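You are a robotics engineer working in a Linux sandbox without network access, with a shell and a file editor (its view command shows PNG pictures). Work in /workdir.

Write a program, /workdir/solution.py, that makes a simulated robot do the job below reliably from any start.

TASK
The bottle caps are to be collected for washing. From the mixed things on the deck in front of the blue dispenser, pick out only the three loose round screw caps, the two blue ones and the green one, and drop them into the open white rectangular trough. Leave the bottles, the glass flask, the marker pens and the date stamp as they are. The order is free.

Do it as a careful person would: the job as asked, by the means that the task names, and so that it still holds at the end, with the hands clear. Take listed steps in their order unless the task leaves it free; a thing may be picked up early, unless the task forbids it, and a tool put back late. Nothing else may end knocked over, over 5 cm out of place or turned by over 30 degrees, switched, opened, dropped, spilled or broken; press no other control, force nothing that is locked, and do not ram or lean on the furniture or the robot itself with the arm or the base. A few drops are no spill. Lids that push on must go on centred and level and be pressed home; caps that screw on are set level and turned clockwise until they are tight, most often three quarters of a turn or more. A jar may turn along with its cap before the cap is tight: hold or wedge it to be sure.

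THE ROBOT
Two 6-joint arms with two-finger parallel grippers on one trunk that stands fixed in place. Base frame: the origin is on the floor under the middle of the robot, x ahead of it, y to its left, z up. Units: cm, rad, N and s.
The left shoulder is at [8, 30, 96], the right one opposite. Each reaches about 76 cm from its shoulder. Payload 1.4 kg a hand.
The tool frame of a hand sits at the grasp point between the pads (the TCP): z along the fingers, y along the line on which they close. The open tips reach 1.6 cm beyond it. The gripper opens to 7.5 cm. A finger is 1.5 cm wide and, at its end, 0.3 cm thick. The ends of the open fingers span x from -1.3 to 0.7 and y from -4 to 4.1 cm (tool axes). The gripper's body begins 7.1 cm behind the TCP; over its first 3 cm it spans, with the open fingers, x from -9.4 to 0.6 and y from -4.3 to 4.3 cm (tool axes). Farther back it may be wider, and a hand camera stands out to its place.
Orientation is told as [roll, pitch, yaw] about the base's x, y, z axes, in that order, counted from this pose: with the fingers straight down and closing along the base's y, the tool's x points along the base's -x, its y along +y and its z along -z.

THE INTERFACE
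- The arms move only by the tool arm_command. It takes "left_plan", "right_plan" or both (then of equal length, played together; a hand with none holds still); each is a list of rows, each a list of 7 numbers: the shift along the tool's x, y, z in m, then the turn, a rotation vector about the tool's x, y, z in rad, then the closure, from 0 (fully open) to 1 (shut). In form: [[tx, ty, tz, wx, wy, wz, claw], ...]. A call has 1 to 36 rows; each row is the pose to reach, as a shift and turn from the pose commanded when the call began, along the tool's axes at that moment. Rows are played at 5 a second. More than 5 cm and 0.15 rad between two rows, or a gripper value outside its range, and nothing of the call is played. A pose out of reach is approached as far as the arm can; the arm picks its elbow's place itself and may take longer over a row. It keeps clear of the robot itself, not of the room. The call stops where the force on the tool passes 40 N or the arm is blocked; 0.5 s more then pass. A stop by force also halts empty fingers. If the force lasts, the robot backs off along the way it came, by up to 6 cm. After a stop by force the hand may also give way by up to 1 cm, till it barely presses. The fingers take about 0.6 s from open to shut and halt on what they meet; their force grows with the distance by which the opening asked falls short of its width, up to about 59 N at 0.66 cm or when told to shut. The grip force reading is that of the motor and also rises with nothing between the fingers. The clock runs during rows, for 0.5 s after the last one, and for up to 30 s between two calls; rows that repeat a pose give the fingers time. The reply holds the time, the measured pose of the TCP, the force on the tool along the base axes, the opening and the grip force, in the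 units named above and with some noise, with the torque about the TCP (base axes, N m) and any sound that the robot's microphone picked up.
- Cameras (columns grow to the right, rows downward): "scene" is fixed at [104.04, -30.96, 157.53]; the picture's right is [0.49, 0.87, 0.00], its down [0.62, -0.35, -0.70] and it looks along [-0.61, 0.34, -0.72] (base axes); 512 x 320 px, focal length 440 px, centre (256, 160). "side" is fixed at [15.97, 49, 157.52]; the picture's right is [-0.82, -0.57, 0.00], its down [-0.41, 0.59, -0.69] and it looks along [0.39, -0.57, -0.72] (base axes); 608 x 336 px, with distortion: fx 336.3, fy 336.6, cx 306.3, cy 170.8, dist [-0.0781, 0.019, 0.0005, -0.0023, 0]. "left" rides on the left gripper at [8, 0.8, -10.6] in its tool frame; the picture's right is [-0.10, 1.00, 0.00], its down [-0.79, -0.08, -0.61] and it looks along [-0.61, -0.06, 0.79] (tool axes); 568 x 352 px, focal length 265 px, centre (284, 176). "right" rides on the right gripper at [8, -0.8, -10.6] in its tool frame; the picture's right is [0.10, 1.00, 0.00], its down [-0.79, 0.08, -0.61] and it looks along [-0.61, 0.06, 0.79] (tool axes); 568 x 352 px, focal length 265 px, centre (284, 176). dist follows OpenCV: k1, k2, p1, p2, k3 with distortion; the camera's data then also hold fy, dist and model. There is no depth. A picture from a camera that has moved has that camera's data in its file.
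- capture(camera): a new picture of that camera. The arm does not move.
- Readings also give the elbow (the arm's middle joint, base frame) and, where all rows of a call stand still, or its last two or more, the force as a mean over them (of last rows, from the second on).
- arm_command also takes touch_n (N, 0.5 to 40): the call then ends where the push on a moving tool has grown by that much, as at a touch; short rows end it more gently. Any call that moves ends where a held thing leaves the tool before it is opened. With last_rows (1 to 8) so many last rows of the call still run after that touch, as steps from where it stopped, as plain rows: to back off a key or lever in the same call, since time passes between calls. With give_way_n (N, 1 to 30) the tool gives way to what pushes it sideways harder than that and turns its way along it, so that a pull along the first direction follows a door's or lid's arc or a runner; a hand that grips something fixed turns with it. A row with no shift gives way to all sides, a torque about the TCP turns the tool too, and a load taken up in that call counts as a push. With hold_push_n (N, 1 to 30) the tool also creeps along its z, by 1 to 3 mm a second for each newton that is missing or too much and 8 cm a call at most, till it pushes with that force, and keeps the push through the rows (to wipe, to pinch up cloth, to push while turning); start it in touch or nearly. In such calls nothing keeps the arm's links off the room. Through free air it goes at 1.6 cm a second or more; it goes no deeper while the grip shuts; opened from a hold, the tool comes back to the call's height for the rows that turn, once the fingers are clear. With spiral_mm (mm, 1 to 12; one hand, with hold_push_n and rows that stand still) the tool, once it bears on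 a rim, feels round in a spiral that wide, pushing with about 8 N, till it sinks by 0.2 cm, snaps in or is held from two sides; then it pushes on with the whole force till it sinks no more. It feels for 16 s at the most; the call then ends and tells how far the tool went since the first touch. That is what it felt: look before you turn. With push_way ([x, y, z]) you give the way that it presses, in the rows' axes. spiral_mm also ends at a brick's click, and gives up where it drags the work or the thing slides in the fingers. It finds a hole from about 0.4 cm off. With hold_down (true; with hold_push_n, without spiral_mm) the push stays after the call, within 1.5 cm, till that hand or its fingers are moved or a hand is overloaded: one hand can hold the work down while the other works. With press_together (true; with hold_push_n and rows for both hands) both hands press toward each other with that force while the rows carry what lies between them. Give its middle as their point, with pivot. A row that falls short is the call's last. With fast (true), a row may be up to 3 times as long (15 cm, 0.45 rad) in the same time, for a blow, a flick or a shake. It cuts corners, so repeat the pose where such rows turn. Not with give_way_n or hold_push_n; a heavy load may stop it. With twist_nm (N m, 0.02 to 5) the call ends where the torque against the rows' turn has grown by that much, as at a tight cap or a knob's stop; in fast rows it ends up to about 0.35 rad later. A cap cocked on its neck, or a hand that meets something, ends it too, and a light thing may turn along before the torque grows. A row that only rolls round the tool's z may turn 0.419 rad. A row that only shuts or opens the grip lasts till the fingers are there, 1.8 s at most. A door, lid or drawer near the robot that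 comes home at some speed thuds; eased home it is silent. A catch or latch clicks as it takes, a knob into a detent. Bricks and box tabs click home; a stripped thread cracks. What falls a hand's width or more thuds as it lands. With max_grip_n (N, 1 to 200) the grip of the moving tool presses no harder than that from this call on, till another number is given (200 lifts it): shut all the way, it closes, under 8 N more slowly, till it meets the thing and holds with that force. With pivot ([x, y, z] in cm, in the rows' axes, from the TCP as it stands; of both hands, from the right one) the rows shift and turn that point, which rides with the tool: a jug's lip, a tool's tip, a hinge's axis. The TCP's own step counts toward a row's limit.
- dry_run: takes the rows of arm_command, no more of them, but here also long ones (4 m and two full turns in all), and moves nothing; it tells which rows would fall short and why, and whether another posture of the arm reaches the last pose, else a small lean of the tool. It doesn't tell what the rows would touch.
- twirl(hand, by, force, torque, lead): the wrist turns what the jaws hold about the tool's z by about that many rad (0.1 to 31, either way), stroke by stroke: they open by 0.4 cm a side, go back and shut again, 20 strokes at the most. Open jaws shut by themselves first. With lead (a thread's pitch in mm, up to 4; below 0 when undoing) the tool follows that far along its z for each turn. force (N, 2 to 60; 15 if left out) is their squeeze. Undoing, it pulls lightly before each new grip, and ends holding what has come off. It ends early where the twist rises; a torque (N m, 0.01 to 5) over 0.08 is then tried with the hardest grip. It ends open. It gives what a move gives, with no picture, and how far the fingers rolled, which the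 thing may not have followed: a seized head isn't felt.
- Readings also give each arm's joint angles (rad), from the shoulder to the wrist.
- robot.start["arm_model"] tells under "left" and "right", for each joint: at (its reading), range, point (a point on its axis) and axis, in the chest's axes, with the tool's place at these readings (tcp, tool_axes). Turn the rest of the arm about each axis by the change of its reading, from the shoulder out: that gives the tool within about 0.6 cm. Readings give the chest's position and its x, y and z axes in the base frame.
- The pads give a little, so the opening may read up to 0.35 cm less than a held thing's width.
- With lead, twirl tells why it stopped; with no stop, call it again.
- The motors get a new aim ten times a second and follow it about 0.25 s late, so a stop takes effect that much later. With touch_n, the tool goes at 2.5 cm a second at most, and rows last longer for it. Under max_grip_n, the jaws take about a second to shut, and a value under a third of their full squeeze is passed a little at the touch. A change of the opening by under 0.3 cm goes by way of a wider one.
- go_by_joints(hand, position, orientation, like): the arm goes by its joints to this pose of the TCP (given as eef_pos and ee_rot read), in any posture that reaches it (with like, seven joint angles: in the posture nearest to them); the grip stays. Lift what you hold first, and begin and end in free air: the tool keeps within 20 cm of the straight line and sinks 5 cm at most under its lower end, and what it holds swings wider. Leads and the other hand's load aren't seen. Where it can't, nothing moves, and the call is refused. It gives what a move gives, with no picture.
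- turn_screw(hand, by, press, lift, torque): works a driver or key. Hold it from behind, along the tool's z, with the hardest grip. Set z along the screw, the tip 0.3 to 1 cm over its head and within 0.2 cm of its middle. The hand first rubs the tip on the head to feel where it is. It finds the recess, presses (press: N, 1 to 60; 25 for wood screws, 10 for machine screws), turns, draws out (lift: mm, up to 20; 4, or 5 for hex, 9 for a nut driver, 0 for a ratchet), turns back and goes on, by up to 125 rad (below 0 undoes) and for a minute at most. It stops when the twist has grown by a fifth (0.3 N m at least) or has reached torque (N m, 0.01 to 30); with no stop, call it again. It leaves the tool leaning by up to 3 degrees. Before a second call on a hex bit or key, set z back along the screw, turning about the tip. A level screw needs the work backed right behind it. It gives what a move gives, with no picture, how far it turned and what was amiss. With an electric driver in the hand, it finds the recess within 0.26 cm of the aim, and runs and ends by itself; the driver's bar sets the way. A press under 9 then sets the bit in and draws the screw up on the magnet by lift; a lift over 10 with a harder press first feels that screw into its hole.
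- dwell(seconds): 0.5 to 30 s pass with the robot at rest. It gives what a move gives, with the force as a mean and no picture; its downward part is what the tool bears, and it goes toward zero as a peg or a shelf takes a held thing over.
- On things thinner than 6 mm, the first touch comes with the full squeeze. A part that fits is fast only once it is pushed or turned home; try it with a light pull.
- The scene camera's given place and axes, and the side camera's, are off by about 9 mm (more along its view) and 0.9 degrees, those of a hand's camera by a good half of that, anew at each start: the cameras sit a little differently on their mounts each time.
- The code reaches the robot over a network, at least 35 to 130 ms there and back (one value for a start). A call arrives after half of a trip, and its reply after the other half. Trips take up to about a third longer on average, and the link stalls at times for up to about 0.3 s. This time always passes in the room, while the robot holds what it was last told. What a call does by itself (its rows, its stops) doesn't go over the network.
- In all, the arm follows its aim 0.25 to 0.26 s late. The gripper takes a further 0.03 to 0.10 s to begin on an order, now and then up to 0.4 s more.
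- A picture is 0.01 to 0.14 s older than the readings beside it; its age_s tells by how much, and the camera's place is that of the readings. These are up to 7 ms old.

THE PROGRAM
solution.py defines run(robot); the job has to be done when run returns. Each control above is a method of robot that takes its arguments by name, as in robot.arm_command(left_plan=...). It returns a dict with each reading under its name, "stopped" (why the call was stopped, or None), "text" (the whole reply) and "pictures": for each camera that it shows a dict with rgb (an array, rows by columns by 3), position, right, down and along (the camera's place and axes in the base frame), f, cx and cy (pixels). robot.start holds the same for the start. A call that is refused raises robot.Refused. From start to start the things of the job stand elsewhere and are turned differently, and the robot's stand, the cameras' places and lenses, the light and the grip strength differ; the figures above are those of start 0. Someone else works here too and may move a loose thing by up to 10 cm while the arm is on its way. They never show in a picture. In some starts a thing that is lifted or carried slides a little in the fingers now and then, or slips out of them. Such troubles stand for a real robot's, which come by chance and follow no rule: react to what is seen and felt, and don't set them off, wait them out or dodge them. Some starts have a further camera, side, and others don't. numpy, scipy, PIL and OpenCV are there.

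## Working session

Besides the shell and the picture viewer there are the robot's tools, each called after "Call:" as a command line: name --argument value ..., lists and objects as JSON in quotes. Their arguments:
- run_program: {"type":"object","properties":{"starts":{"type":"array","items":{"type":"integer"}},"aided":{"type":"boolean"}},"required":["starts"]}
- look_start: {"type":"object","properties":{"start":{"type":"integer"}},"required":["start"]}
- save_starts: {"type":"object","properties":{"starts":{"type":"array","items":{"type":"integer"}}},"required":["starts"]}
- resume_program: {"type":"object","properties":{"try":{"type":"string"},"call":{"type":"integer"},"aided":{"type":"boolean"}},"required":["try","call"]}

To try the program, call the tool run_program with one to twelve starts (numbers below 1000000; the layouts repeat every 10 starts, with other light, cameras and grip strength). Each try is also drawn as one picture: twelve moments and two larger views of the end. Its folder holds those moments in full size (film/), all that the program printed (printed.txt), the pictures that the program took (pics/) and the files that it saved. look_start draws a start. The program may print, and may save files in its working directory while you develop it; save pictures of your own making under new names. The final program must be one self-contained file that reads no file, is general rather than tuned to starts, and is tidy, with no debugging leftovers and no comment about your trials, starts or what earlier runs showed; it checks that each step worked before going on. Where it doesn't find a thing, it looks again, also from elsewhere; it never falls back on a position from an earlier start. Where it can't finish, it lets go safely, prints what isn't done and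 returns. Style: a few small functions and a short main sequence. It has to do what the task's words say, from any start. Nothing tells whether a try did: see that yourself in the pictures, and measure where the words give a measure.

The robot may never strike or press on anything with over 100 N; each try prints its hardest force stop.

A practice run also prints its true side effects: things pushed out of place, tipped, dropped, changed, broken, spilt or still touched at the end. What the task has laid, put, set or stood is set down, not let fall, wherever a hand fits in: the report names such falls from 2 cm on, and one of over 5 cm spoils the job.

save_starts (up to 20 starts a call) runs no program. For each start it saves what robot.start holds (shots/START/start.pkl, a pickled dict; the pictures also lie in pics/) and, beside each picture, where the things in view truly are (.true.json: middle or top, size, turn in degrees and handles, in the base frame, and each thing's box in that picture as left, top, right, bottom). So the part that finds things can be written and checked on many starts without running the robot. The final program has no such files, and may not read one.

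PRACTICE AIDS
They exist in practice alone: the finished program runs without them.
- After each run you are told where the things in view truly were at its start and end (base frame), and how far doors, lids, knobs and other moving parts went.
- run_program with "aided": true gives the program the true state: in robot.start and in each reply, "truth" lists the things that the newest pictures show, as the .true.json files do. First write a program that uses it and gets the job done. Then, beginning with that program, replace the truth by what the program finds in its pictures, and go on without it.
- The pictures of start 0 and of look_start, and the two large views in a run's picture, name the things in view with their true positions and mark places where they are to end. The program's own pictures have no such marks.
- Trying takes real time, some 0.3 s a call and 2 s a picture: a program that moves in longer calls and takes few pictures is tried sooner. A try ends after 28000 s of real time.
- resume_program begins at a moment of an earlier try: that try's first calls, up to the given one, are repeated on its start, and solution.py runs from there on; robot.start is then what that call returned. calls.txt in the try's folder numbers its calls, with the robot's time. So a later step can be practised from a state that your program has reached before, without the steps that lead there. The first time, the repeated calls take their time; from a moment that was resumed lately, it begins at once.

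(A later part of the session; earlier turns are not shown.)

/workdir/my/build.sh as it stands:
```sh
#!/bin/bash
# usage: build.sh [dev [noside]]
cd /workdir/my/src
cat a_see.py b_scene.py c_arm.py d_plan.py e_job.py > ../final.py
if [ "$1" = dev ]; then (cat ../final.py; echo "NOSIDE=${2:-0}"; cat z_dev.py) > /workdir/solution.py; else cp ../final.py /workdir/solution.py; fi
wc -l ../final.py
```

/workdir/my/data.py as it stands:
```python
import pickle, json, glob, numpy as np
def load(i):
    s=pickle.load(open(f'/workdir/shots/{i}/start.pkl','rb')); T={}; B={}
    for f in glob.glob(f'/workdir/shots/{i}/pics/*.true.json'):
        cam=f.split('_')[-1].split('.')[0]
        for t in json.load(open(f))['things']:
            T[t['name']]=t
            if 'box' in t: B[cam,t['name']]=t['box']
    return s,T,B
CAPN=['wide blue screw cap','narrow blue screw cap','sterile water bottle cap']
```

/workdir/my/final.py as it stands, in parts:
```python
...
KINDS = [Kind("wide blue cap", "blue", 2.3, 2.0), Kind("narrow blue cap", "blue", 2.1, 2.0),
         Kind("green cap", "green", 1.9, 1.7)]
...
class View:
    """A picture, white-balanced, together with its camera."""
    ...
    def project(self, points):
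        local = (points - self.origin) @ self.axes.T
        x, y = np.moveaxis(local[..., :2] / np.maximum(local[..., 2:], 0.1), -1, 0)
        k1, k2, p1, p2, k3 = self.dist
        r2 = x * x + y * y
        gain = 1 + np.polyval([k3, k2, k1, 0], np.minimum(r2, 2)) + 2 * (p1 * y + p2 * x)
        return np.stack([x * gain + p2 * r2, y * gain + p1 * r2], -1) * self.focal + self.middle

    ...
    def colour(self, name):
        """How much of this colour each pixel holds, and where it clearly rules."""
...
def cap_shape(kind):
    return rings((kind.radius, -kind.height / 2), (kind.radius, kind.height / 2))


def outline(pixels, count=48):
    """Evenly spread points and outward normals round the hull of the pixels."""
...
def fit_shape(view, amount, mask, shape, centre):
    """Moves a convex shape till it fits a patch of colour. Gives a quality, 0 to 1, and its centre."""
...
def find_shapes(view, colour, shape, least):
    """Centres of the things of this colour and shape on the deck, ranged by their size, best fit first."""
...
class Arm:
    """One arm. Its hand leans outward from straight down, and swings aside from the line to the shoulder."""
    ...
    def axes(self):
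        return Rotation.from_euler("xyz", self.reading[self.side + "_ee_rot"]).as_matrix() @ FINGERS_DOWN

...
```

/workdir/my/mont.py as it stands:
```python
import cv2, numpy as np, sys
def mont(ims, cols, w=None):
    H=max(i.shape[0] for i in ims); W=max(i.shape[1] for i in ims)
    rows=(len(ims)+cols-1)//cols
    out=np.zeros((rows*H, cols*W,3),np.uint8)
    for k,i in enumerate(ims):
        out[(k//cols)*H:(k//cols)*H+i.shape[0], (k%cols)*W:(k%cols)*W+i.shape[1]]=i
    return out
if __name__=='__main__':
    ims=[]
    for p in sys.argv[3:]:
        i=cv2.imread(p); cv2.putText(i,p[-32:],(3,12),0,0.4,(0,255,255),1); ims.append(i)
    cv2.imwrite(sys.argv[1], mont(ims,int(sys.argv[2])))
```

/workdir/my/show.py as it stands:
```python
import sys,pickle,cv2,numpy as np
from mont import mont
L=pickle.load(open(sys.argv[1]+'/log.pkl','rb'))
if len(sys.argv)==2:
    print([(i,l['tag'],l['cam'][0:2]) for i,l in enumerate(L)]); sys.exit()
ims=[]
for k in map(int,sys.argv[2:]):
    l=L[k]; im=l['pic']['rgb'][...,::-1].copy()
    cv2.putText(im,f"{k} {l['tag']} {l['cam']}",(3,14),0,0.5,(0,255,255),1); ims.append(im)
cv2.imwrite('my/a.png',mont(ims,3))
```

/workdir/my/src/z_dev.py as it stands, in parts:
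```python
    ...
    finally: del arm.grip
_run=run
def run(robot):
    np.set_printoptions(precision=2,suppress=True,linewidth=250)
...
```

```bash
cd /workdir && cut -c1-230 runs/014_start15/dev.txt | head -48; python3 my/show.py runs/014_start15 | cut -c1-900; sed -n '/111.5/,/125.7/p' runs/014_start26/dev.txt | cut -c1-200
```

```text
  10.6 survey  offs {'scene': array([0., 0., 0.]), 'side': array([1.62, 1.87, 0.  ])} areas [0. 0. 0. 0.] bottle [71.28 25.78 94.65] sight [('blue', array([64.36, 16.43]), 2.18), ('blue', array([58.4 ,  6.37]), 2.02), ('green', ar
         TRUE trough [68.4, 3.2, 88.0] 0.0 W[-5.4 12.8 87. ]/0 N[-11.4   2.8  87. ]/0 G[ -0.4 -16.2  86.8]/0
  10.6 choose (wide blue cap@[64.36 16.43 87.  ], left) | caps (wide blue cap@[64.36 16.43 87.  ], narrow blue cap@[58.4   6.37 87.  ], green cap@[ 69.48 -12.45  86.85]) grasp (0.60, 1.39, 0.00, 0.80) drops (1.96, 2.69)
  21.9 sight_cap  err [-0.71 -0.65  2.34] tipmiss [ 7.79 -3.48 -5.62] lean 46 swing 0 mount None n0 drift 0.02
  25.8 sight_cap  err [ 0.18 -0.74  1.21] tipmiss [ 5.57 -1.45 -5.49] lean 46 swing 0 mount [0.12 0.12 1.25] n1 drift 0.02
  28.8 sight_cap  err [ 0.09 -0.57  1.05] tipmiss [ 2.19 -0.41 -2.28] lean 46 swing 0 mount [0.12 0.12 1.25] n1 drift 0.04
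  31.2 sight_cap  err [ 0.06 -0.45  0.98] tipmiss [-0.07  0.25 -0.3 ] lean 46 swing 0 mount [0.13 0.15 1.24] n2 drift 0.03
  33.0 sight_cap  err [-0.01 -0.26  0.99] tipmiss [-0.36  0.38 -0.41] lean 46 swing 0 mount [0.13 0.18 1.23] n3 drift 0.03
  34.9 sight_cap SETBACK the wide blue cap is not where it was
  34.9 pick_up SETBACK the wide blue cap is not where it was
  44.8 survey  offs {'scene': array([0., 0., 0.]), 'side': array([1.62, 1.87, 0.  ])} areas [0. 0. 0. 0.] bottle [71.28 25.8  94.65] sight [('blue', array([64.35, 16.44]), 2.18), ('blue', array([58.4 ,  6.38]), 2.02), ('green', ar
         TRUE trough [68.4, 3.2, 88.0] 0.0 W[-5.4 12.8 87. ]/0 N[-11.4   2.8  87. ]/0 G[ -0.4 -16.2  86.8]/0
  44.8 choose (wide blue cap@[64.35 16.44 87.  ], left) | caps (wide blue cap@[64.35 16.44 87.  ], narrow blue cap@[58.4   6.38 87.  ], green cap@[ 69.48 -12.45  86.85]) grasp (0.60, 1.40, 0.00, 0.80) drops (1.89, 2.33)
  56.5 sight_cap  err [ 0.13 -0.82  1.43] tipmiss [10.6  -2.85 -6.53] lean 46 swing 0 mount [0.16 0.18 1.19] n5 drift 0.01
  61.1 sight_cap  err [ 0.11 -0.6   1.19] tipmiss [ 4.79 -1.11 -4.58] lean 46 swing 0 mount [0.16 0.18 1.19] n6 drift 0.04
  63.7 sight_cap  err [ 0.01 -0.4   1.07] tipmiss [ 1.94 -0.24 -2.49] lean 46 swing 0 mount [0.16 0.18 1.19] n7 drift 0.02
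  66.1 sight_cap  err [ 0.13 -0.22  1.  ] tipmiss [0.28 0.25 0.11] lean 46 swing 0 mount [0.16 0.18 1.21] n8 drift 0.03
  73.5 pick_up ([-0.    0.    1.25], 0.80) w 4.52 shift [-1.22 -0.66  1.  ]
  77.0 refit_trough  0.53 prior err [ 0.01  0.45 -0.22] fit err [-0.45  0.34 -0.  ] tilt 0
  81.9 refit_trough  0.48 prior err [-0.11  0.44 -0.36] fit err [-0.42  0.14 -0.18] tilt 0
  99.2 release goal [-3.2  1.1] 92.0 r 64.5 miss [-0.13  0.08 -0.51] lean 46 true local [-4.1  1.5 90.9] tilt 9 err [-0.88  0.46 -1.1 ] w 4.46
 110.0 inhand [1.12,0.24,1.81]/0/4.52 [1.2,0.07,1.86]/1/4.52 [1.08,0.08,1.79]/0/4.52 [1.13,0.58,1.81]/0/4.52 [1.31,0.53,1.84]/0/4.52 [1.59,0.56,1.65]/0/4.52 [1.53,0.53,1.76]/1/4.52 [1.88,0.54,1.73]/0/4.47 [1.82,0.57,1.96]/3/4.47 [
 110.0 survey  offs {'scene': array([0., 0., 0.]), 'side': array([1.75, 1.75, 0.  ])} areas [18.25  0.   21.5   0.  ] bottle [71.43 25.71 94.65] sight [('blue', array([58.39,  6.37]), 2.03), ('green', array([ 69.48, -12.45]), 1.78
         TRUE trough [68.4, 3.2, 88.0] 0.0 W[ 2.4 -0.2 87.4]/180 N[-11.4   2.8  87. ]/0 G[ -0.4 -16.2  86.8]/0
 110.0 choose (narrow blue cap@[58.39  6.37 87.  ], left) | caps (narrow blue cap@[58.39  6.37 87.  ], green cap@[ 69.48 -12.45  86.85]) grasp (0.57, 2.25, 0.00, 0.80) drops (1.57, 2.01)
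 120.6 sight_cap  err [-0.19 -1.01  1.56] tipmiss [ 8.88 -4.97 -5.96] lean 46 swing -0 mount [0.16 0.18 1.23] n9 drift 0.04
 125.4 sight_cap  err [-0.22 -0.85  1.3 ] tipmiss [ 4.56 -2.17 -4.95] lean 46 swing 0 mount [0.15 0.18 1.24] n10 drift 0.05
 128.2 sight_cap  err [-0.21 -0.69  1.17] tipmiss [ 2.09 -0.8  -2.38] lean 46 swing 0 mount [0.14 0.18 1.25] n11 drift 0.05
 130.8 sight_cap  err [-0.24 -0.46  0.95] tipmiss [ 0.04  0.32 -0.22] lean 46 swing 0 mount [0.13 0.18 1.25] n12 drift 0.02
 138.2 pick_up ([0.45 0.   1.26], 0.80) w 4.07 shift [-1.63 -0.82  0.95]
 141.0 refit_trough  0.62 prior err [-0.59 -0.06 -0.33] fit err [-0.57  0.31 -0.15] tilt 0
 147.9 refit_trough  0.61 prior err [-0.7  -0.02 -0.35] fit err [-0.51  0.25 -0.13] tilt 0
 161.7       MOVED white reagent trough [68.4, 3.2, 88.0] [68.0, 3.4, 88.0] 0.0 0.0 0
 163.7 release goal [-3.4  1.3] 91.5 r 64.1 miss [ 0.19 -0.08  1.72] lean 46 true local [-3.48  1.46 93.  ] tilt 1 err [-0.08  0.16  1.5 ] w 4.07
 173.0 inhand [1.63,0.47,1.78]/0/4.07 [1.65,0.38,1.78]/1/4.07 [1.62,0.43,1.79]/0/4.07 [1.67,0.19,1.85]/0/4.07 [1.76,0.18,1.78]/0/4.07 [2.05,0.22,1.63]/0/4.07 [1.88,0.18,1.79]/2/4.07 [2.3,0.11,1.54]/1/4.07 [1.87,0.19,1.82]/1/4.07 [
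 173.0 survey  offs {'scene': array([0., 0., 0.]), 'side': array([1.62, 1.75, 0.  ])} areas [39.    0.   35.25  0.  ] bottle [71.31 25.69 94.65] sight [('green', array([ 69.48, -12.45]), 1.78)]
         TRUE trough [67.9, 3.4, 88.0] 1.0 W[ 2.6  -0.25 87.4 ]/180 N[-3.48  1.46 87.4 ]/0 G[ -0.19 -16.4   86.8 ]/0
 173.0 choose (green cap@[ 69.48 -12.45  86.85], right) | caps (green cap@[ 69.48 -12.45  86.85]) grasp (0.66, 2.28, 0.00, 0.80) drops (9.10, 9.79)
 183.9 sight_cap  err [ 0.5   0.28 -0.33] tipmiss [10.55  3.1  -8.11] lean 46 swing 0 mount None n0 drift 0.04
 188.9 sight_cap  err [ 0.07  0.13 -0.07] tipmiss [ 4.07  1.12 -4.53] lean 46 swing -0 mount None n0 drift 0.04
 191.3 sight_cap  err [ 0.53  0.16 -0.39] tipmiss [ 2.33  0.5  -2.72] lean 46 swing 0 mount [-0.13 -0.01  0.7 ] n1 drift 0.05
 193.9 sight_cap  err [ 0.43  0.02 -0.28] tipmiss [-0.11 -0.24  0.13] lean 46 swing 0 mount [-0.15 -0.01  0.69] n2 drift 0.02
 201.2 pick_up ([ 0.34 -0.    1.07], 0.80) w 3.68 shift [-1.05 -0.52 -0.33]
 204.8 refit_trough  0.49 prior err [-0.04 -0.31 -0.26] fit err [-0.25 -0.11 -0.17] tilt 2
 209.7 refit_trough  0.68 prior err [-0.01 -0.27 -0.33] fit err [-0.11 -0.1  -0.25] tilt 1
 220.0 release goal [-1.03 -0.5 ] 91.0 r 69.4 miss [0.11 0.08 0.26] lean 55 true local [-1.01 -0.58 91.  ] tilt 7 err [ 0.02 -0.08  0.  ] w 3.67
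 231.9 inhand [0.34,0.1,0.58]/0/3.68 [0.45,0.25,0.62]/2/3.68 [0.4,0.26,0.59]/1/3.68 [0.55,0.04,0.76]/2/3.67 [0.56,0.06,0.83]/1/3.67 [0.58,-0.01,0.85]/8/3.67 [0.54,0.01,0.86]/8/3.67 [0.55,0.,,0.81]/7/3.67
 231.9 survey  offs {'scene': array([0., 0., 0.]), 'side': array([1.62, 1.75, 0.  ])} areas [31.   16.25 32.5  14.  ] bottle [71.31 25.71 94.65] sight []
[(0, 'survey', 'sc'), (1, 'survey', 'si'), (2, 'sight_cap', 'le'), (3, 'approach', 'sc'), (4, 'approach', 'si'), (5, 'sight_cap', 'le'), (6, 'sight_cap', 'le'), (7, 'sight_cap', 'le'), (8, 'sight_cap', 'le'), (9, 'sight_cap', 'le'), (10, 'survey', 'sc'), (11, 'survey', 'si'), (12, 'sight_cap', 'le'), (13, 'approach', 'sc'), (14, 'approach', 'si'), (15, 'sight_cap', 'le'), (16, 'sight_cap', 'le'), (17, 'sight_cap', 'le'), (18, 'sight_trough', 'le'), (19, 'sight_trough', 'le'), (20, 'sight_trough', 'sc'), (21, 'sight_trough', 'si'), (22, 'release', 'le'), (23, 'survey', 'sc'), (24, 'survey', 'si'), (25, 'sight_cap', 'le'), (26, 'approach', 'sc'), (27, 'approach', 'si'), (28, 'sight_cap', 'le'), (29, 'sight_cap', 'le'), (30, 'sight_cap', 'le'), (31, 'sight_trough', 'le'), (32, 'sight_trough', 'le'), (33, 'sight_trough', 'sc'), (34, 'sight_trough', 'si'), (35, 'release', 'le'), (36, 'survey'
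 111.5 put_down SETBACK a pose was out of reach
 111.5 plan_rest [61.  0. 87.] 
 115.7       MOVED wide blue screw cap [74.0, -6.3, 88.7] [73.7, -6.1, 88.7] 65.0 67.0 90
 115.7       MOVED white reagent trough [73.3, -4.1, 88.0] [72.9, -3.9, 88.0] -119.0 -117.0 0
 125.7 release goal [-2.03 14.3 ] 87.2 r 63.0 miss [-0.06  0.02 -0.33] lean 46 true local [  1.76 -13.58  87.  ] tilt 1 err [ 0.5 -0.8 -0.2] w 4.06
```

View /workdir/runs/014_start15/film.png

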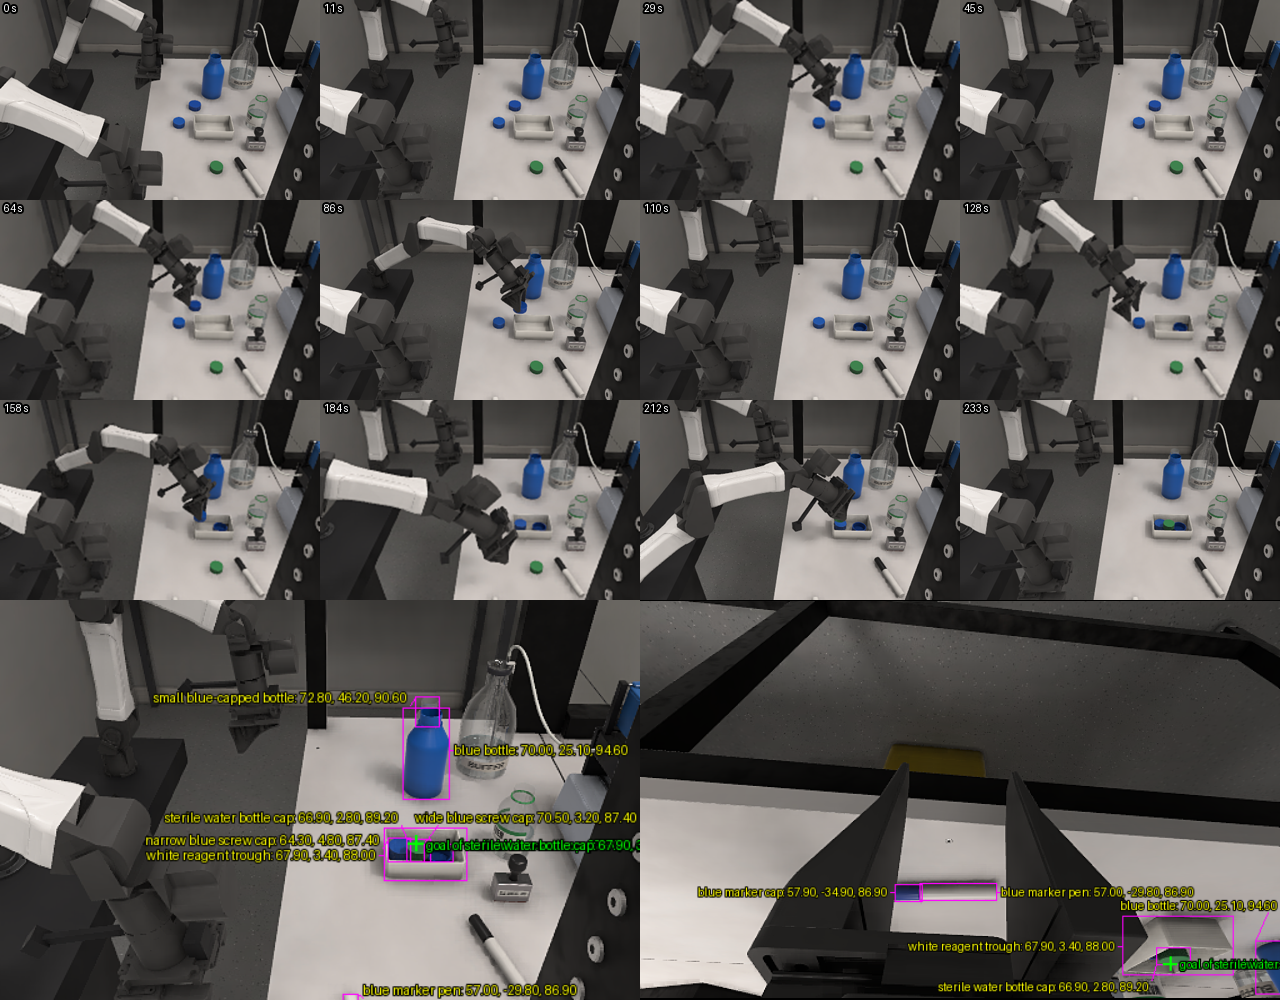

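```bash
cd /workdir && head -5 runs/014_start15/calls.txt; python3 - <<'E'
p='my/src/z_dev.py'; s=open(p).read()
s=s.replace("_run=run\n","""_play=Arm.play; _PL=open('play.txt','w')
def play(s,places,axes,**o):
    a0,p0,t0=s.aim.copy(),s.place,NOW[0]
    try: _play(s,places,axes,**o)
    finally:
        r=s.reading; k=s.side
        print('%6.1f'%NOW[0],TAG[0],k[0],'rows',len(places),'dt %.1f'%(NOW[0]-t0),'cmd',places[-1]-a0,'moved',s.place-p0,'lag',places[-1]-s.place,'rot',np.degrees(Rotation.from_matrix(s.axes.T@axes[-1]).as_rotvec()).round(1),'F',r[k+'_ft_force'],'q',r[k+'_joint angles'],file=_PL,flush=True)
Arm.play=play
_run=run
""")
open(p,'w').write(s)
E
my/build.sh dev; python3 my/show.py runs/014_start15 7 8 9 21 22 35
```

```text
1 2.2 s arm_command
2 4.4 s arm_command
3 5.3 s go_by_joints
4 7.5 s arm_command
5 9.7 s arm_command
776 ../final.py
```

Call:
run_program --starts '[15]' --aided true

```text
start 15: the program ran to its end; ended at 212 s after 123 calls; force stops 0; side effects: none; picture: runs/015_start15/film.png
truly, at the start (base frame, cm): wide blue screw cap middle [63.0, 16.0, 87.0], turned 0.0 degrees; white reagent trough middle [68.4, 3.2, 88.0], turned 0.0 degrees; narrow blue screw cap middle [57.0, 6.0, 87.0], turned 0.0 degrees; sterile water bottle cap middle [68.0, -13.0, 86.8], turned 0.0 degrees; blue marker pen middle [57.0, -29.8, 86.9], turned 10.0 degrees; blue marker cap middle [57.9, -34.9, 86.9], turned 10.0 degrees; blue bottle middle [70.0, 25.1, 94.6], turned 36.0 degrees; small blue-capped bottle middle [72.8, 46.2, 90.6], turned -12.0 degrees; black marker pen middle [77.0, -16.5, 86.9], turned 20.0 degrees; black marker cap middle [75.2, -11.6, 86.9], turned 20.0 degrees; tall glass flask middle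 [82.8, 32.7, 98.5], turned 0.0 degrees; clear microplate middle [78.5, -45.0, 101.7], turned 0.0 degrees
truly, at the end (base frame, cm): wide blue screw cap middle [64.4, 4.6, 87.4], turned -13.0 degrees; white reagent trough middle [68.2, 3.5, 88.0], turned -1.0 degrees; narrow blue screw cap middle [71.4, 4.8, 87.4], turned 5.0 degrees; sterile water bottle cap middle [68.2, 1.1, 88.3], turned -1.0 degrees; blue marker pen middle [57.0, -29.8, 86.9], turned 10.0 degrees; blue marker cap middle [57.9, -34.9, 86.9], turned 10.0 degrees; blue bottle middle [70.0, 25.1, 94.6], turned 36.0 degrees; small blue-capped bottle middle [72.8, 46.2, 90.6], turned -12.0 degrees
truly, parts that move: dispenser plate carrier slides from 0 (shut) to 148 (open) mm: 0 at the start, 0 to 0 on the way, 0 at the end; blue pump cover turns from 0 (shut) to 95 (open) degrees: -0 at the start, -0 to -0 on the way, -0 at the end
All three caps lie in the trough.
RESULT ok W[-3.82  1.03 87.4 ]/0 N[ 3.18  1.36 87.4 ]/0 G[ 0.04 -2.4  88.3 ]/90
```

View /workdir/my/a.png

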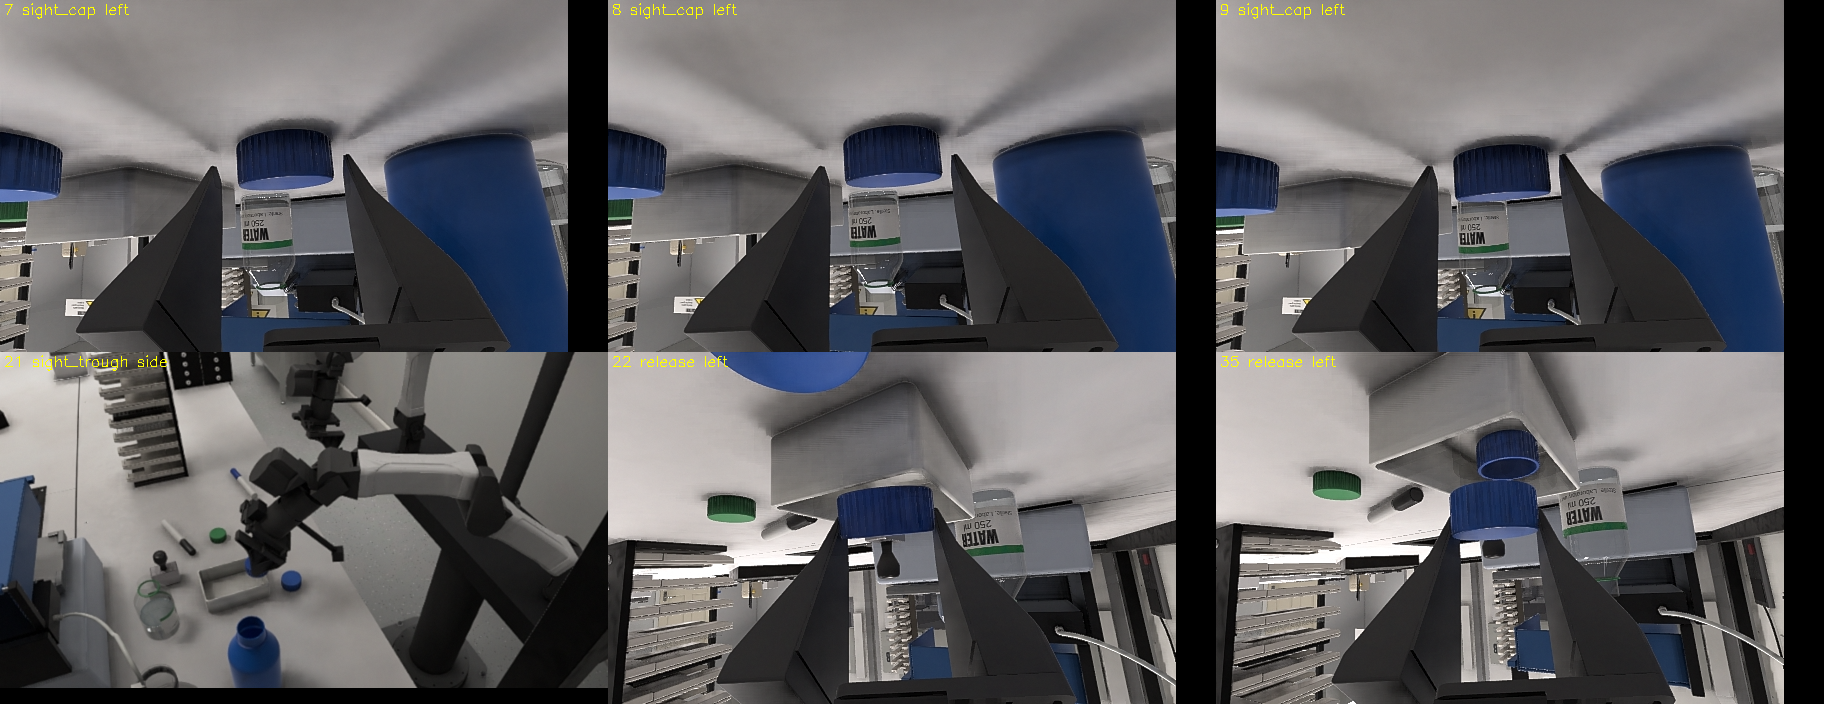

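```bash
cd /workdir && sed 's/  */ /g; s/\[ /[/g' runs/015_start15/play.txt | cut -c1-215 | sed -n '5,52p'
```

```text
 16.1 approach l rows 1 dt 5.5 cmd [0. 0. 0.] moved [-0.09 0.01 0.01] lag [-0.04 0.03 0.09] rot [-0. -0.3 -0.1] F [1.2, -0.6, -0.4] q [0.002, 0.038, 0.0, 1.934, 1.025, 1.571, 0.0]
 18.9 approach l rows 8 dt 2.8 cmd [10.01 -8.61 1.9 ] moved [9.72 -8.43 1.98] lag [0.25 -0.15 0.01] rot [0. -0.3 0.3] F [-2.6, 1.2, -1.3] q [0.225, 0.208, 0.0, 1.686, 0.855, 1.569, 0.002]
 21.7 approach l rows 8 dt 2.8 cmd [10.92 -2.54 -0.42] moved [11.16 -2.59 0.02] lag [0.01 -0.1 -0.43] rot [0.1 0.3 -0. ] F [0.3, 1.1, 1.9] q [0.227, 0.318, 0.0, 1.707, 0.312, 1.569, -0.002]
 25.6 pick_up l rows 6 dt 3.9 cmd [2.85 -2.18 -1.1 ] moved [2.69 -1.95 -1.37] lag [0.17 -0.33 -0.15] rot [0.2 0.2 0.2] F [-4.6, 1.8, -0.1] q [0.251, 0.445, 0.0, 1.583, 0.309, 1.571, 0.0]
 28.6 pick_up l rows 8 dt 3.0 cmd [3.87 -1.01 -3.01] moved [3.77 -1.11 -2.98] lag [0.27 -0.24 -0.19] rot [0.1 0.1 0.1] F [-4.9, 2.1, -1.2] q [0.253, 0.627, 0.0, 1.422, 0.291, 1.571, 0.0]
 31.0 pick_up l rows 5 dt 2.4 cmd [1.92 -0.23 -2.48] moved [2.04 -0.41 -2.33] lag [0.14 -0.06 -0.34] rot [-0. 0.2 -0. ] F [-10.6, 2.7, -0.8] q [0.251, 0.733, 0.0, 1.339, 0.267, 1.569, 0.0]
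 32.9 pick_up l rows 2 dt 1.9 cmd [-0.04 0.3 -0.26] moved [0.09 0.16 0.06] lag [0.01 0.08 -0.66] rot [-0.1 0.2 -0.1] F [-0.9, -1.1, 1.2] q [0.248, 0.733, 0.0, 1.339, 0.265, 1.569, -0.002]
 34.8 pick_up l rows 2 dt 1.9 cmd [-0.06 0.37 -0.32] moved [-0.02 0.21 -0.33] lag [-0.03 0.24 -0.65] rot [-0.2 0.3 -0.1] F [0.1, -0.5, 2.5] q [0.244, 0.735, 0.0, 1.349, 0.253, 1.569, 0.002]
 37.5 pick_up l rows 1 dt 2.7 cmd [0. 0. 0.] moved [-0.05 0.06 -0.27] lag [0.02 0.18 -0.38] rot [-0.3 0.3 -0.1] F [-2.3, -0.7, 0.1] q [0.244, 0.735, 0.0, 1.361, 0.241, 1.567, 0.0]
 39.5 pick_up l rows 4 dt 2.0 cmd [-0.41 0.04 3.15] moved [-0.6 0.14 1.49] lag [0.21 0.08 1.28] rot [-0.3 -1.3 -0. ] F [-0.3, -0.4, -2.4] q [0.244, 0.712, 0.0, 1.321, 0.33, 1.567, 0.0]
 42.1 pick_up l rows 7 dt 2.6 cmd [-4.37 1.08 4.8 ] moved [-3.83 0.97 5.64] lag [-0.33 0.19 0.44] rot [-0.3 -0.2 -0. ] F [5.9, -1.4, -0.4] q [0.243, 0.494, 0.0, 1.456, 0.396, 1.567, 0.0]
 46.1 sight_trough l rows 9 dt 4.0 cmd [2.01 -10.34 0. ] moved [1.75 -9.98 0.81] lag [-0.07 -0.17 -0.37] rot [0.2 0.2 0.3] F [-6.2, 4.3, -1.0] q [0.403, 0.698, 0.0, 1.103, 0.536, 1.571, 0.003]
 52.2 sight_trough l rows 4 dt 6.1 cmd [3.67 -1.58 0. ] moved [3.62 -1.54 -0.08] lag [-0.01 -0.21 -0.29] rot [0.1 0.1 0.3] F [-10.9, 5.2, -3.2] q [0.403, 0.951, 0.0, 0.656, 0.733, 1.571, 0.002]
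 57.6 l rows 3 dt 5.4 cmd [1.05 -1.17 -0.62] moved [0.81 -1.01 -2.1 ] lag [0.23 -0.38 1.19] rot [0.2 -1.4 0.4] F [-3.1, 1.7, -3.5] q [0.412, 1.063, 0.0, 0.52, 0.77, 1.569, 0.003]
 59.4 l rows 3 dt 1.8 cmd [0.23 -0.38 0.48] moved [0.56 -0.43 0.94] lag [-0.1 -0.33 0.73] rot [0.2 -0.9 0.4] F [8.2, -3.3, 1.6] q [0.415, 1.073, 0.0, 0.485, 0.763, 1.569, 0.003]
 61.0 l rows 2 dt 1.6 cmd [-0.32 0.05 -0.25] moved [-0.37 -0.1 0.74] lag [-0.05 -0.18 -0.25] rot [0.1 0.3 0.3] F [-8.2, 4.9, -2.2] q [0.419, 1.045, 0.0, 0.508, 0.761, 1.571, 0.003]
 62.8 l rows 3 dt 1.8 cmd [0.05 0.15 -0.99] moved [-0.03 0.04 -0.87] lag [0.03 -0.07 -0.37] rot [-0. 0.4 0.2] F [-3.3, 1.8, -1.1] q [0.419, 1.065, 0.0, 0.497, 0.771, 1.571, 0.002]
 64.7 l rows 3 dt 1.9 cmd [0.08 0.11 -1.12] moved [-0.03 0.09 -2.29] lag [0.13 -0.05 0.8 ] rot [-0. -0.7 0.2] F [-4.0, 1.0, -2.7] q [0.417, 1.061, 0.0, 0.585, 0.71, 1.571, 0.002]
 66.5 l rows 3 dt 1.8 cmd [0.11 0.02 1.18] moved [0.21 -0.02 2.15] lag [0.03 -0.01 -0.17] rot [-0.1 0.2 0.1] F [-5.1, 2.3, -1.4] q [0.417, 1.061, 0.0, 0.513, 0.752, 1.569, 0.002]
 68.3 l rows 3 dt 1.8 cmd [-0.1 0.04 -0.98] moved [-0.26 0.06 -2.3 ] lag [0.19 -0.03 1.15] rot [0. -1.3 0.2] F [8.8, -3.6, 1.9] q [0.417, 1.073, 0.0, 0.562, 0.728, 1.571, 0.002]
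 70.0 release l rows 1 dt 1.7 cmd [0. 0. 0.] moved [0.09 0.01 0.85] lag [0.1 -0.04 0.3 ] rot [-0. -0.4 0.2] F [-4.3, 2.4, -1.6] q [0.417, 1.065, 0.0, 0.55, 0.735, 1.569, 0.002]
 71.6 release l rows 2 dt 1.6 cmd [-0.46 0.2 1.03] moved [-0.19 0.12 0.38] lag [-0.16 0.04 0.95] rot [-0. -0.6 0.1] F [8.2, -4.2, 0.2] q [0.417, 1.058, 0.0, 0.548, 0.749, 1.569, 0.002]
 74.4 release l rows 8 dt 2.8 cmd [-10.97 4.86 0. ] moved [-11.2 4.91 0.29] lag [0.07 -0.01 0.66] rot [-0. -1.1 0.2] F [4.2, -2.5, 0.3] q [0.417, 0.429, 0.0, 1.6, 0.332, 1.571, 0.003]
 78.0 release l rows 12 dt 3.6 cmd [-19.61 8.68 0. ] moved [-19.33 8.49 0.49] lag [-0.21 0.19 0.17] rot [-0.2 0.1 -0.2] F [3.5, -1.1, 0.5] q [0.419, 0.103, 0.0, 1.827, 1.009, 1.567, -0.002]
 83.5 approach l rows 1 dt 4.4 cmd [0. 0. 0.] moved [-0.02 -0.04 0.04] lag [-0.26 0. 0.01] rot [0.1 0.1 -0.4] F [2.8, 0.3, 0.0] q [0.003, 0.042, 0.0, 1.929, 1.021, 1.574, -0.003]
 87.0 approach l rows 11 dt 3.5 cmd [7.25 -16.46 1.9 ] moved [6.78 -16.25 1.85] lag [0.21 -0.21 0.06] rot [-0. -0.2 0.3] F [-3.4, 2.0, -1.3] q [0.445, 0.206, 0.0, 1.689, 0.85, 1.569, 0.0]
 89.8 approach l rows 8 dt 2.8 cmd [7.01 -3.37 -0.42] moved [7.23 -3.44 -0.22] lag [-0.01 -0.14 -0.14] rot [0.1 -0.5 0.1] F [1.9, -0.3, 1.2] q [0.445, 0.201, 0.0, 1.861, 0.288, 1.571, 0.0]
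 94.5 pick_up l rows 8 dt 4.7 cmd [4.47 -2.8 -1.59] moved [4.5 -2.73 -1.5 ] lag [-0.04 -0.21 -0.23] rot [0.1 0.3 0.2] F [-3.6, 2.1, -2.0] q [0.456, 0.4, 0.0, 1.665, 0.272, 1.569, 0.0]
 97.1 pick_up l rows 6 dt 2.6 cmd [2.6 -1.24 -2.53] moved [2.31 -1.18 -2.62] lag [0.25 -0.28 -0.14] rot [0. -0.5 0.2] F [-3.3, 2.5, 0.2] q [0.456, 0.532, 0.0, 1.571, 0.246, 1.569, 0.0]
 99.7 pick_up l rows 6 dt 2.6 cmd [2.09 -0.84 -2.4 ] moved [2.04 -0.96 -2.3 ] lag [0.29 -0.16 -0.24] rot [-0. -0.3 -0. ] F [-3.5, 1.4, 0.0] q [0.456, 0.642, 0.0, 1.489, 0.216, 1.571, 0.0]
 101.5 pick_up l rows 2 dt 1.8 cmd [-0.32 0.54 -0.18] moved [-0.02 0.25 -0.44] lag [-0. 0.13 0.03] rot [-0.2 -0.2 -0.1] F [3.1, -1.8, 1.7] q [0.45, 0.642, 0.0, 1.51, 0.192, 1.569, 0.0]
 103.4 pick_up l rows 2 dt 1.9 cmd [0.23 0.17 0.32] moved [-0.04 0.13 0. ] lag [0.27 0.17 0.35] rot [-0.2 -0.4 -0.1] F [-2.8, 1.0, -1.4] q [0.449, 0.642, 0.0, 1.508, 0.199, 1.569, 0.002]
 105.3 pick_up l rows 2 dt 1.9 cmd [0.39 0.04 0.28] moved [0.57 -0.05 0.93] lag [0.09 0.26 -0.3 ] rot [-0.3 0.3 -0.1] F [-4.4, 2.3, -0.2] q [0.445, 0.642, 0.0, 1.477, 0.216, 1.569, 0.0]
 107.3 pick_up l rows 3 dt 2.0 cmd [-0.54 0.36 -0.66] moved [-0.44 0.36 -0.96] lag [-0.01 0.27 -0.01] rot [-0.4 -0.3 -0.1] F [3.9, -2.1, 1.6] q [0.443, 0.641, 0.0, 1.513, 0.194, 1.567, 0.0]
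 109.1 pick_up l rows 2 dt 1.8 cmd [0.23 -0.22 0.34] moved [0.03 -0.04 0.16] lag [0.19 0.09 0.17] rot [-0.3 -0.3 -0. ] F [-1.8, 1.5, -0.2] q [0.443, 0.641, 0.0, 1.506, 0.201, 1.567, 0.0]
 111.8 pick_up l rows 1 dt 2.7 cmd [0. 0. 0.] moved [0.04 0. 0.04] lag [0.15 0.09 0.13] rot [-0.1 -0.2 -0. ] F [-0.5, 0.7, 0.1] q [0.443, 0.641, 0.0, 1.506, 0.201, 1.569, 0.0]
 113.8 pick_up l rows 4 dt 2.0 cmd [-0.71 -0. 2.32] moved [-0.73 0.17 1.33] lag [0.17 -0.08 1.12] rot [0. -1. 0.1] F [0.5, -0.3, -2.7] q [0.447, 0.604, 0.0, 1.503, 0.255, 1.569, 0.0]
 116.4 pick_up l rows 7 dt 2.6 cmd [-4.06 1.95 4.8 ] moved [-3.59 1.72 5.59] lag [-0.3 0.14 0.33] rot [-0. -0.1 0.1] F [4.6, -2.9, 0.2] q [0.447, 0.389, 0.0, 1.607, 0.346, 1.569, 0.0]
 119.3 sight_trough l rows 7 dt 2.9 cmd [7.47 -1.11 0. ] moved [7.04 -1.18 0.72] lag [0.13 0.21 -0.39] rot [-0.3 0.9 -0.1] F [-6.1, 2.7, -1.9] q [0.412, 0.66, 0.0, 1.176, 0.49, 1.571, 0.002]
 125.5 sight_trough l rows 4 dt 6.2 cmd [3.67 -1.59 0. ] moved [3.73 -1.55 0.08] lag [0.07 0.17 -0.47] rot [-0.2 1. -0.1] F [-8.3, 3.2, -2.3] q [0.412, 0.883, 0.0, 0.789, 0.653, 1.569, 0.0]
 133.8 release l rows 8 dt 8.3 cmd [7.73 -0.45 -1.05] moved [7.71 -0.52 -0.99] lag [0.09 0.24 -0.52] rot [-0.2 0.4 -0.1] F [-10.0, 4.5, -1.8] q [0.374, 1.134, 0.0, 0.496, 0.473, 1.571, 0.002]
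 135.6 release l rows 3 dt 1.8 cmd [0.1 0.24 -1.01] moved [0.12 0.22 -0.79] lag [0.07 0.26 -0.74] rot [-0.1 0.8 -0.3] F [-12.1, 4.3, -1.8] q [0.37, 1.152, 0.0, 0.487, 0.476, 1.571, -0.003]
 137.4 release l rows 3 dt 1.8 cmd [-0.02 0.01 -1.21] moved [-0.17 0.08 -1.72] lag [0.22 0.19 -0.23] rot [-0. 0. -0.2] F [-11.8, 4.2, -1.5] q [0.37, 1.171, 0.0, 0.496, 0.48, 1.573, 0.0]
 139.0 release l rows 2 dt 1.6 cmd [0.15 -0.07 0.51] moved [0.22 -0.01 0.26] lag [0.15 0.13 0.02] rot [-0.2 -0.4 -0.1] F [-7.2, 1.2, -1.2] q [0.368, 1.178, 0.0, 0.478, 0.48, 1.569, -0.002]
 140.7 release l rows 1 dt 1.7 cmd [0. 0. 0.] moved [0.28 -0.11 -0.28] lag [-0.13 0.24 0.3 ] rot [-0.1 0.3 -0.3] F [10.6, -4.2, 1.3] q [0.368, 1.185, 0.0, 0.483, 0.456, 1.571, -0.003]
 142.3 release l rows 2 dt 1.6 cmd [-0.47 0.18 1.57] moved [-0.67 0.25 0.76] lag [0.07 0.17 1.11] rot [-0.1 -0.8 -0. ] F [8.1, -3.8, 0.1] q [0.368, 1.148, 0.0, 0.513, 0.482, 1.571, 0.0]
 145.1 release l rows 8 dt 2.8 cmd [-11.2 4.3 0. ] moved [-11. 4.32 0.67] lag [-0.13 0.15 0.44] rot [-0.2 -0.5 -0.1] F [6.6, -3.0, 2.0] q [0.368, 0.648, 0.0, 1.262, 0.442, 1.567, -0.002]
 149.3 release l rows 15 dt 4.2 cmd [-25.06 9.62 0. ] moved [-24.95 9.61 0.43] lag [-0.24 0.16 0.01] rot [-0.2 0.5 -0.2] F [2.9, -1.6, 0.6] q [0.368, 0.098, 0.0, 1.827, 1.009, 1.567, -0.002]
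```

```bash
cd /workdir && cat > my/z2.py <<'E'
import sys,cv2,pickle,glob
sys.path.insert(0,'my')
from final import *
from mont import mont
np.set_printoptions(precision=2,suppress=True,linewidth=200)
L=pickle.load(open('runs/014_start15/log.pkl','rb'))
ims=[]
for k in (7,8,9):
    v=View(L[k]['pic']); am,mask=v.colour('blue')
    c0=np.array(L[k]['truth']['wide blue screw cap']['centre'])+[0,-0.4,1]-L[8]['axes']@[0.13,0.18,1.23]
    sh=cap_shape(KINDS[0])
    q,c=fit_shape(v,am,mask,sh,c0); print(q,c-c0,v.origin, find_shapes(v,'blue',sh,0.1))
    im=np.clip(v.rgb[...,::-1]*200,0,255).astype(np.uint8).copy(); im[mask>0,2]=120
    for cc,col in((c0,(0,255,0)),(c,(0,255,255))):
        for p in outline(v.project(cc+sh))[0]: cv2.circle(im,tuple(np.rint(p).astype(int).tolist()),1,col,-1)
    ims.append(cv2.resize(im[80:260,150:450],None,fx=2,fy=2))
cv2.imwrite('my/a.png',np.hstack(ims))
E
python3 my/z2.py
```

```text
0.6041666666666666 [ 0.06 -0.02 -0.01] [49.91 19.5  90.95] [array([62.24, 15.6 , 88.94])]
0.6041666666666666 [-0.01  0.14 -0.01] [50.1  19.56 90.95] [array([62.17, 15.76, 88.93])]
0.3541666666666667 [ 0.19  0.27 -0.09] [49.87 19.78 90.23] [array([62.35, 15.9 , 88.85]), array([57.98, 22.57, 90.37])]
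```

View /workdir/my/a.png

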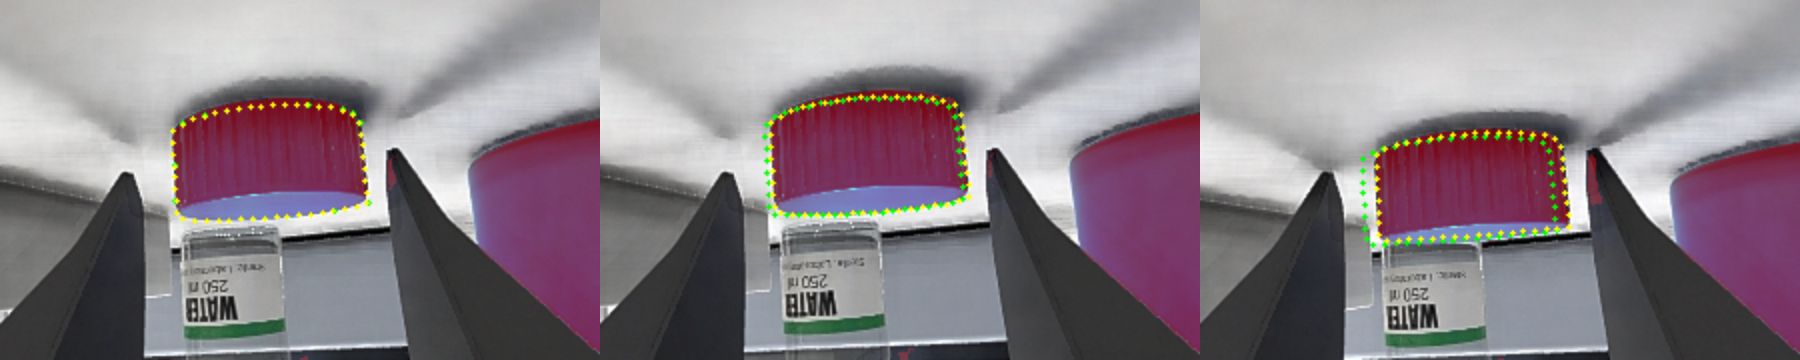

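```bash
cd /workdir && cat > my/z2.py <<'E'
import sys,cv2,pickle,glob
sys.path.insert(0,'my')
from final import *
from data import CAPN
from mont import mont
np.set_printoptions(precision=2,suppress=True,linewidth=200)
ims=[]
for d in sorted(glob.glob('runs/014_start*')):
    if d.endswith('13'): continue
    L=pickle.load(open(d+'/log.pkl','rb'))
    for k,l in enumerate(L):
        if l['tag']=='sight_cap' and 'place' in l and L[k+1]['tag'] in('sight_trough','release'):
            v=View(l['pic'])
            n=np.argmin([np.linalg.norm(np.array(l['truth'][c]['centre'])-l['place']) for c in CAPN]); kind=KINDS[n]; sh=cap_shape(kind)
            c=find_shapes(v,kind.colour,sh,0.2); c=min(c,key=lambda c:np.linalg.norm(c-l['place']))
            loc=v.axes@(c-v.origin); shl=sh@v.axes.T; out=[]
            j=k+1
            while L[j]['tag']!='survey':
                if L[j]['cam']==l['cam']:
                    w=View(L[j]['pic']); q,c2=fit_shape(w,*w.colour(kind.colour),shl@w.axes,w.origin+loc@w.axes)
                    out.append('%.2f %s'%(q,(w.axes@(c2-w.origin)-loc)@v.axes@spin3 if 0 else w.axes@(c2-w.origin)-loc))
                j+=1
            print(d[-2:],kind.name[:5],loc,' | '.join(out))
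E
python3 my/z2.py
```

```text
10 wide  [ 0.1  -1.13 13.67] 0.44 [-0.08 -0.03 -0.65] | 0.54 [-0.06  0.   -0.78] | 0.54 [-0.06  0.02 -0.7 ]
10 narro [ 0.09 -0.42 12.9 ] 0.67 [ 0.08  0.2  -0.1 ] | 0.69 [ 0.06  0.19 -0.1 ] | 0.71 [ 0.09  0.19 -0.02]
10 green [ 0.04 -0.46 13.15] 0.60 [ 0.17  0.03 -0.09] | 0.62 [ 0.18  0.04 -0.1 ] | 0.60 [ 0.17  0.03 -0.08]
11 wide  [-0.   -0.62 13.41] 0.69 [-0.11 -0.09 -0.33] | 0.56 [-0.04 -0.08 -0.38] | 0.69 [-0.05 -0.07 -0.49]
11 narro [ 0.07 -1.09 14.89] 0.77 [ 0.02 -0.03 -0.5 ] | 0.77 [ 0.02 -0.03 -0.48] | 0.48 [ 0.04  0.04 -0.84]
11 green [ 0.06 -1.2  14.74] 0.44 [ 0.18 -0.2   1.18] | 0.49 [ 0.04  0.06 -0.17] | 0.62 [ 0.09  0.02 -0.03]
12 wide  [-0.06 -1.68 13.87] 0.62 [-0.03  0.04  0.38] | 0.58 [0.07 0.02 0.46] | 0.60 [-0.02  0.07  0.33]
12 narro [ 0.11 -0.52 13.47] 0.81 [ 0.07 -0.4  -0.48] | 0.77 [ 0.06 -0.38 -0.54] | 0.81 [ 0.06 -0.39 -0.46]
12 green [ 0.13 -0.72 13.49] 0.57 [ 0.02  0.03 -0.32] | 0.54 [ 0.02  0.04 -0.3 ] | 0.00 [ 0. -0. -0.]
14 wide  [ 0.05 -0.98 14.51] 0.67 [0.13 0.06 0.56]
14 wide  [ 0.41 -0.29 14.29] 0.73 [-0.02  0.17 -0.48] | 0.73 [-0.01  0.16 -0.48] | 0.67 [ 0.02  0.17 -0.48]
14 narro [ 0.33 -0.21 14.11] 0.60 [ 0.05  0.1  -0.32] | 0.65 [ 0.03  0.09 -0.4 ] | 0.52 [0.07 0.06 0.12]
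14 green [ 0.41 -0.51 14.09] 0.73 [0.04 0.12 0.01] | 0.71 [ 0.04  0.13 -0.05] | 0.00 [ 0. -0.  0.]
15 wide  [ 0.14 -0.06 13.43] 0.62 [-0.32 -0.2  -0.73] | 0.62 [-0.26 -0.18 -0.9 ] | 0.67 [-0.78 -0.6   1.32]
15 narro [ 0.08 -0.4  13.11] 0.48 [-0.36 -0.21 -0.39] | 0.58 [-0.35 -0.22 -0.49] | 0.56 [-0.35 -0.22 -0.47]
15 green [-0.18 -0.81 13.25] 0.48 [ 0.17 -0.37  1.29] | 0.56 [ 0.23 -0.43  1.78] | 0.52 [ 0.03 -0.45  1.77]
17 wide  [ 0.1  -1.2  14.32] 0.62 [-0.13  0.31 -0.81]
17 wide  [-0.18 -0.69 12.19] 0.60 [-0.02 -0.2   0.83] | 0.40 [ 0.08 -0.12  0.29] | 0.69 [ 0.   -0.18  0.76]
17 narro [-0.1  -0.6  12.32] 0.69 [0.05 0.04 0.13] | 0.46 [0.06 0.04 0.02] | 0.00 [ 0.  0. -0.]
17 green [-0.22 -0.95 12.2 ] 0.62 [ 0.26 -0.04 -0.05] | 0.50 [ 0.25 -0.07  0.12] | 0.00 [ 0. -0. -0.]
18 wide  [ 0.04 -1.35 14.37] 0.60 [-0.3  -0.04 -0.48] | 0.71 [-0.28 -0.04 -0.49] | 0.62 [-0.3  -0.04 -0.44]
18 narro [-0.3  -1.08 13.81] 0.54 [ 0.2  -0.15 -0.23] | 0.73 [ 0.2  -0.15 -0.19] | 0.60 [ 0.2  -0.3  -0.27]
18 green [-0.38 -1.51 13.89] 0.64 [ 0.32  0.26 -0.71] | 0.53 [ 0.15  0.4  -1.53] | 0.00 [ 0. -0.  0.]
19 wide  [-0.11 -1.19 14.13] 0.50 [ 0.07  0.1  -0.23] | 0.44 [0.   0.03 0.25] | 0.52 [ 0.06  0.09 -0.2 ]
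19 narro [-0.12 -1.16 14.58] 0.49 [ 0.02 -0.1  -0.15] | 0.54 [ 0.03 -0.1  -0.16] | 0.68 [ 0.01 -0.11 -0.11]
19 green [-0.11 -1.45 14.24] 0.51 [ 0.05  0.12 -0.43] | 0.53 [ 0.04  0.11 -0.31] | 0.50 [-0.02  0.    0.11]
26 wide  [-0.01 -1.51 13.57] 0.65 [-0.08  0.11 -0.22] | 0.50 [-0.11  0.08 -0.32] | 0.44 [ 0.13 -0.7   2.72]
26 narro [-0.4  -1.36 13.56] 0.50 [-0.2   0.21 -1.16] | 0.52 [-0.04  0.15 -0.65] | 0.36 [-0.06  0.22 -0.29]
26 narro [ 0.31 -1.66 13.25] 0.48 [-0.53  0.07 -0.27] | 0.56 [-0.51  0.07 -0.32] | 0.46 [ 1.23 -1.51 10.61]
26 green [-0.24 -1.39 13.28] 0.40 [-0.16  0.2  -0.47] | 0.60 [-0.17  0.19 -0.51] | 0.62 [-0.19  0.19  0.13]
```

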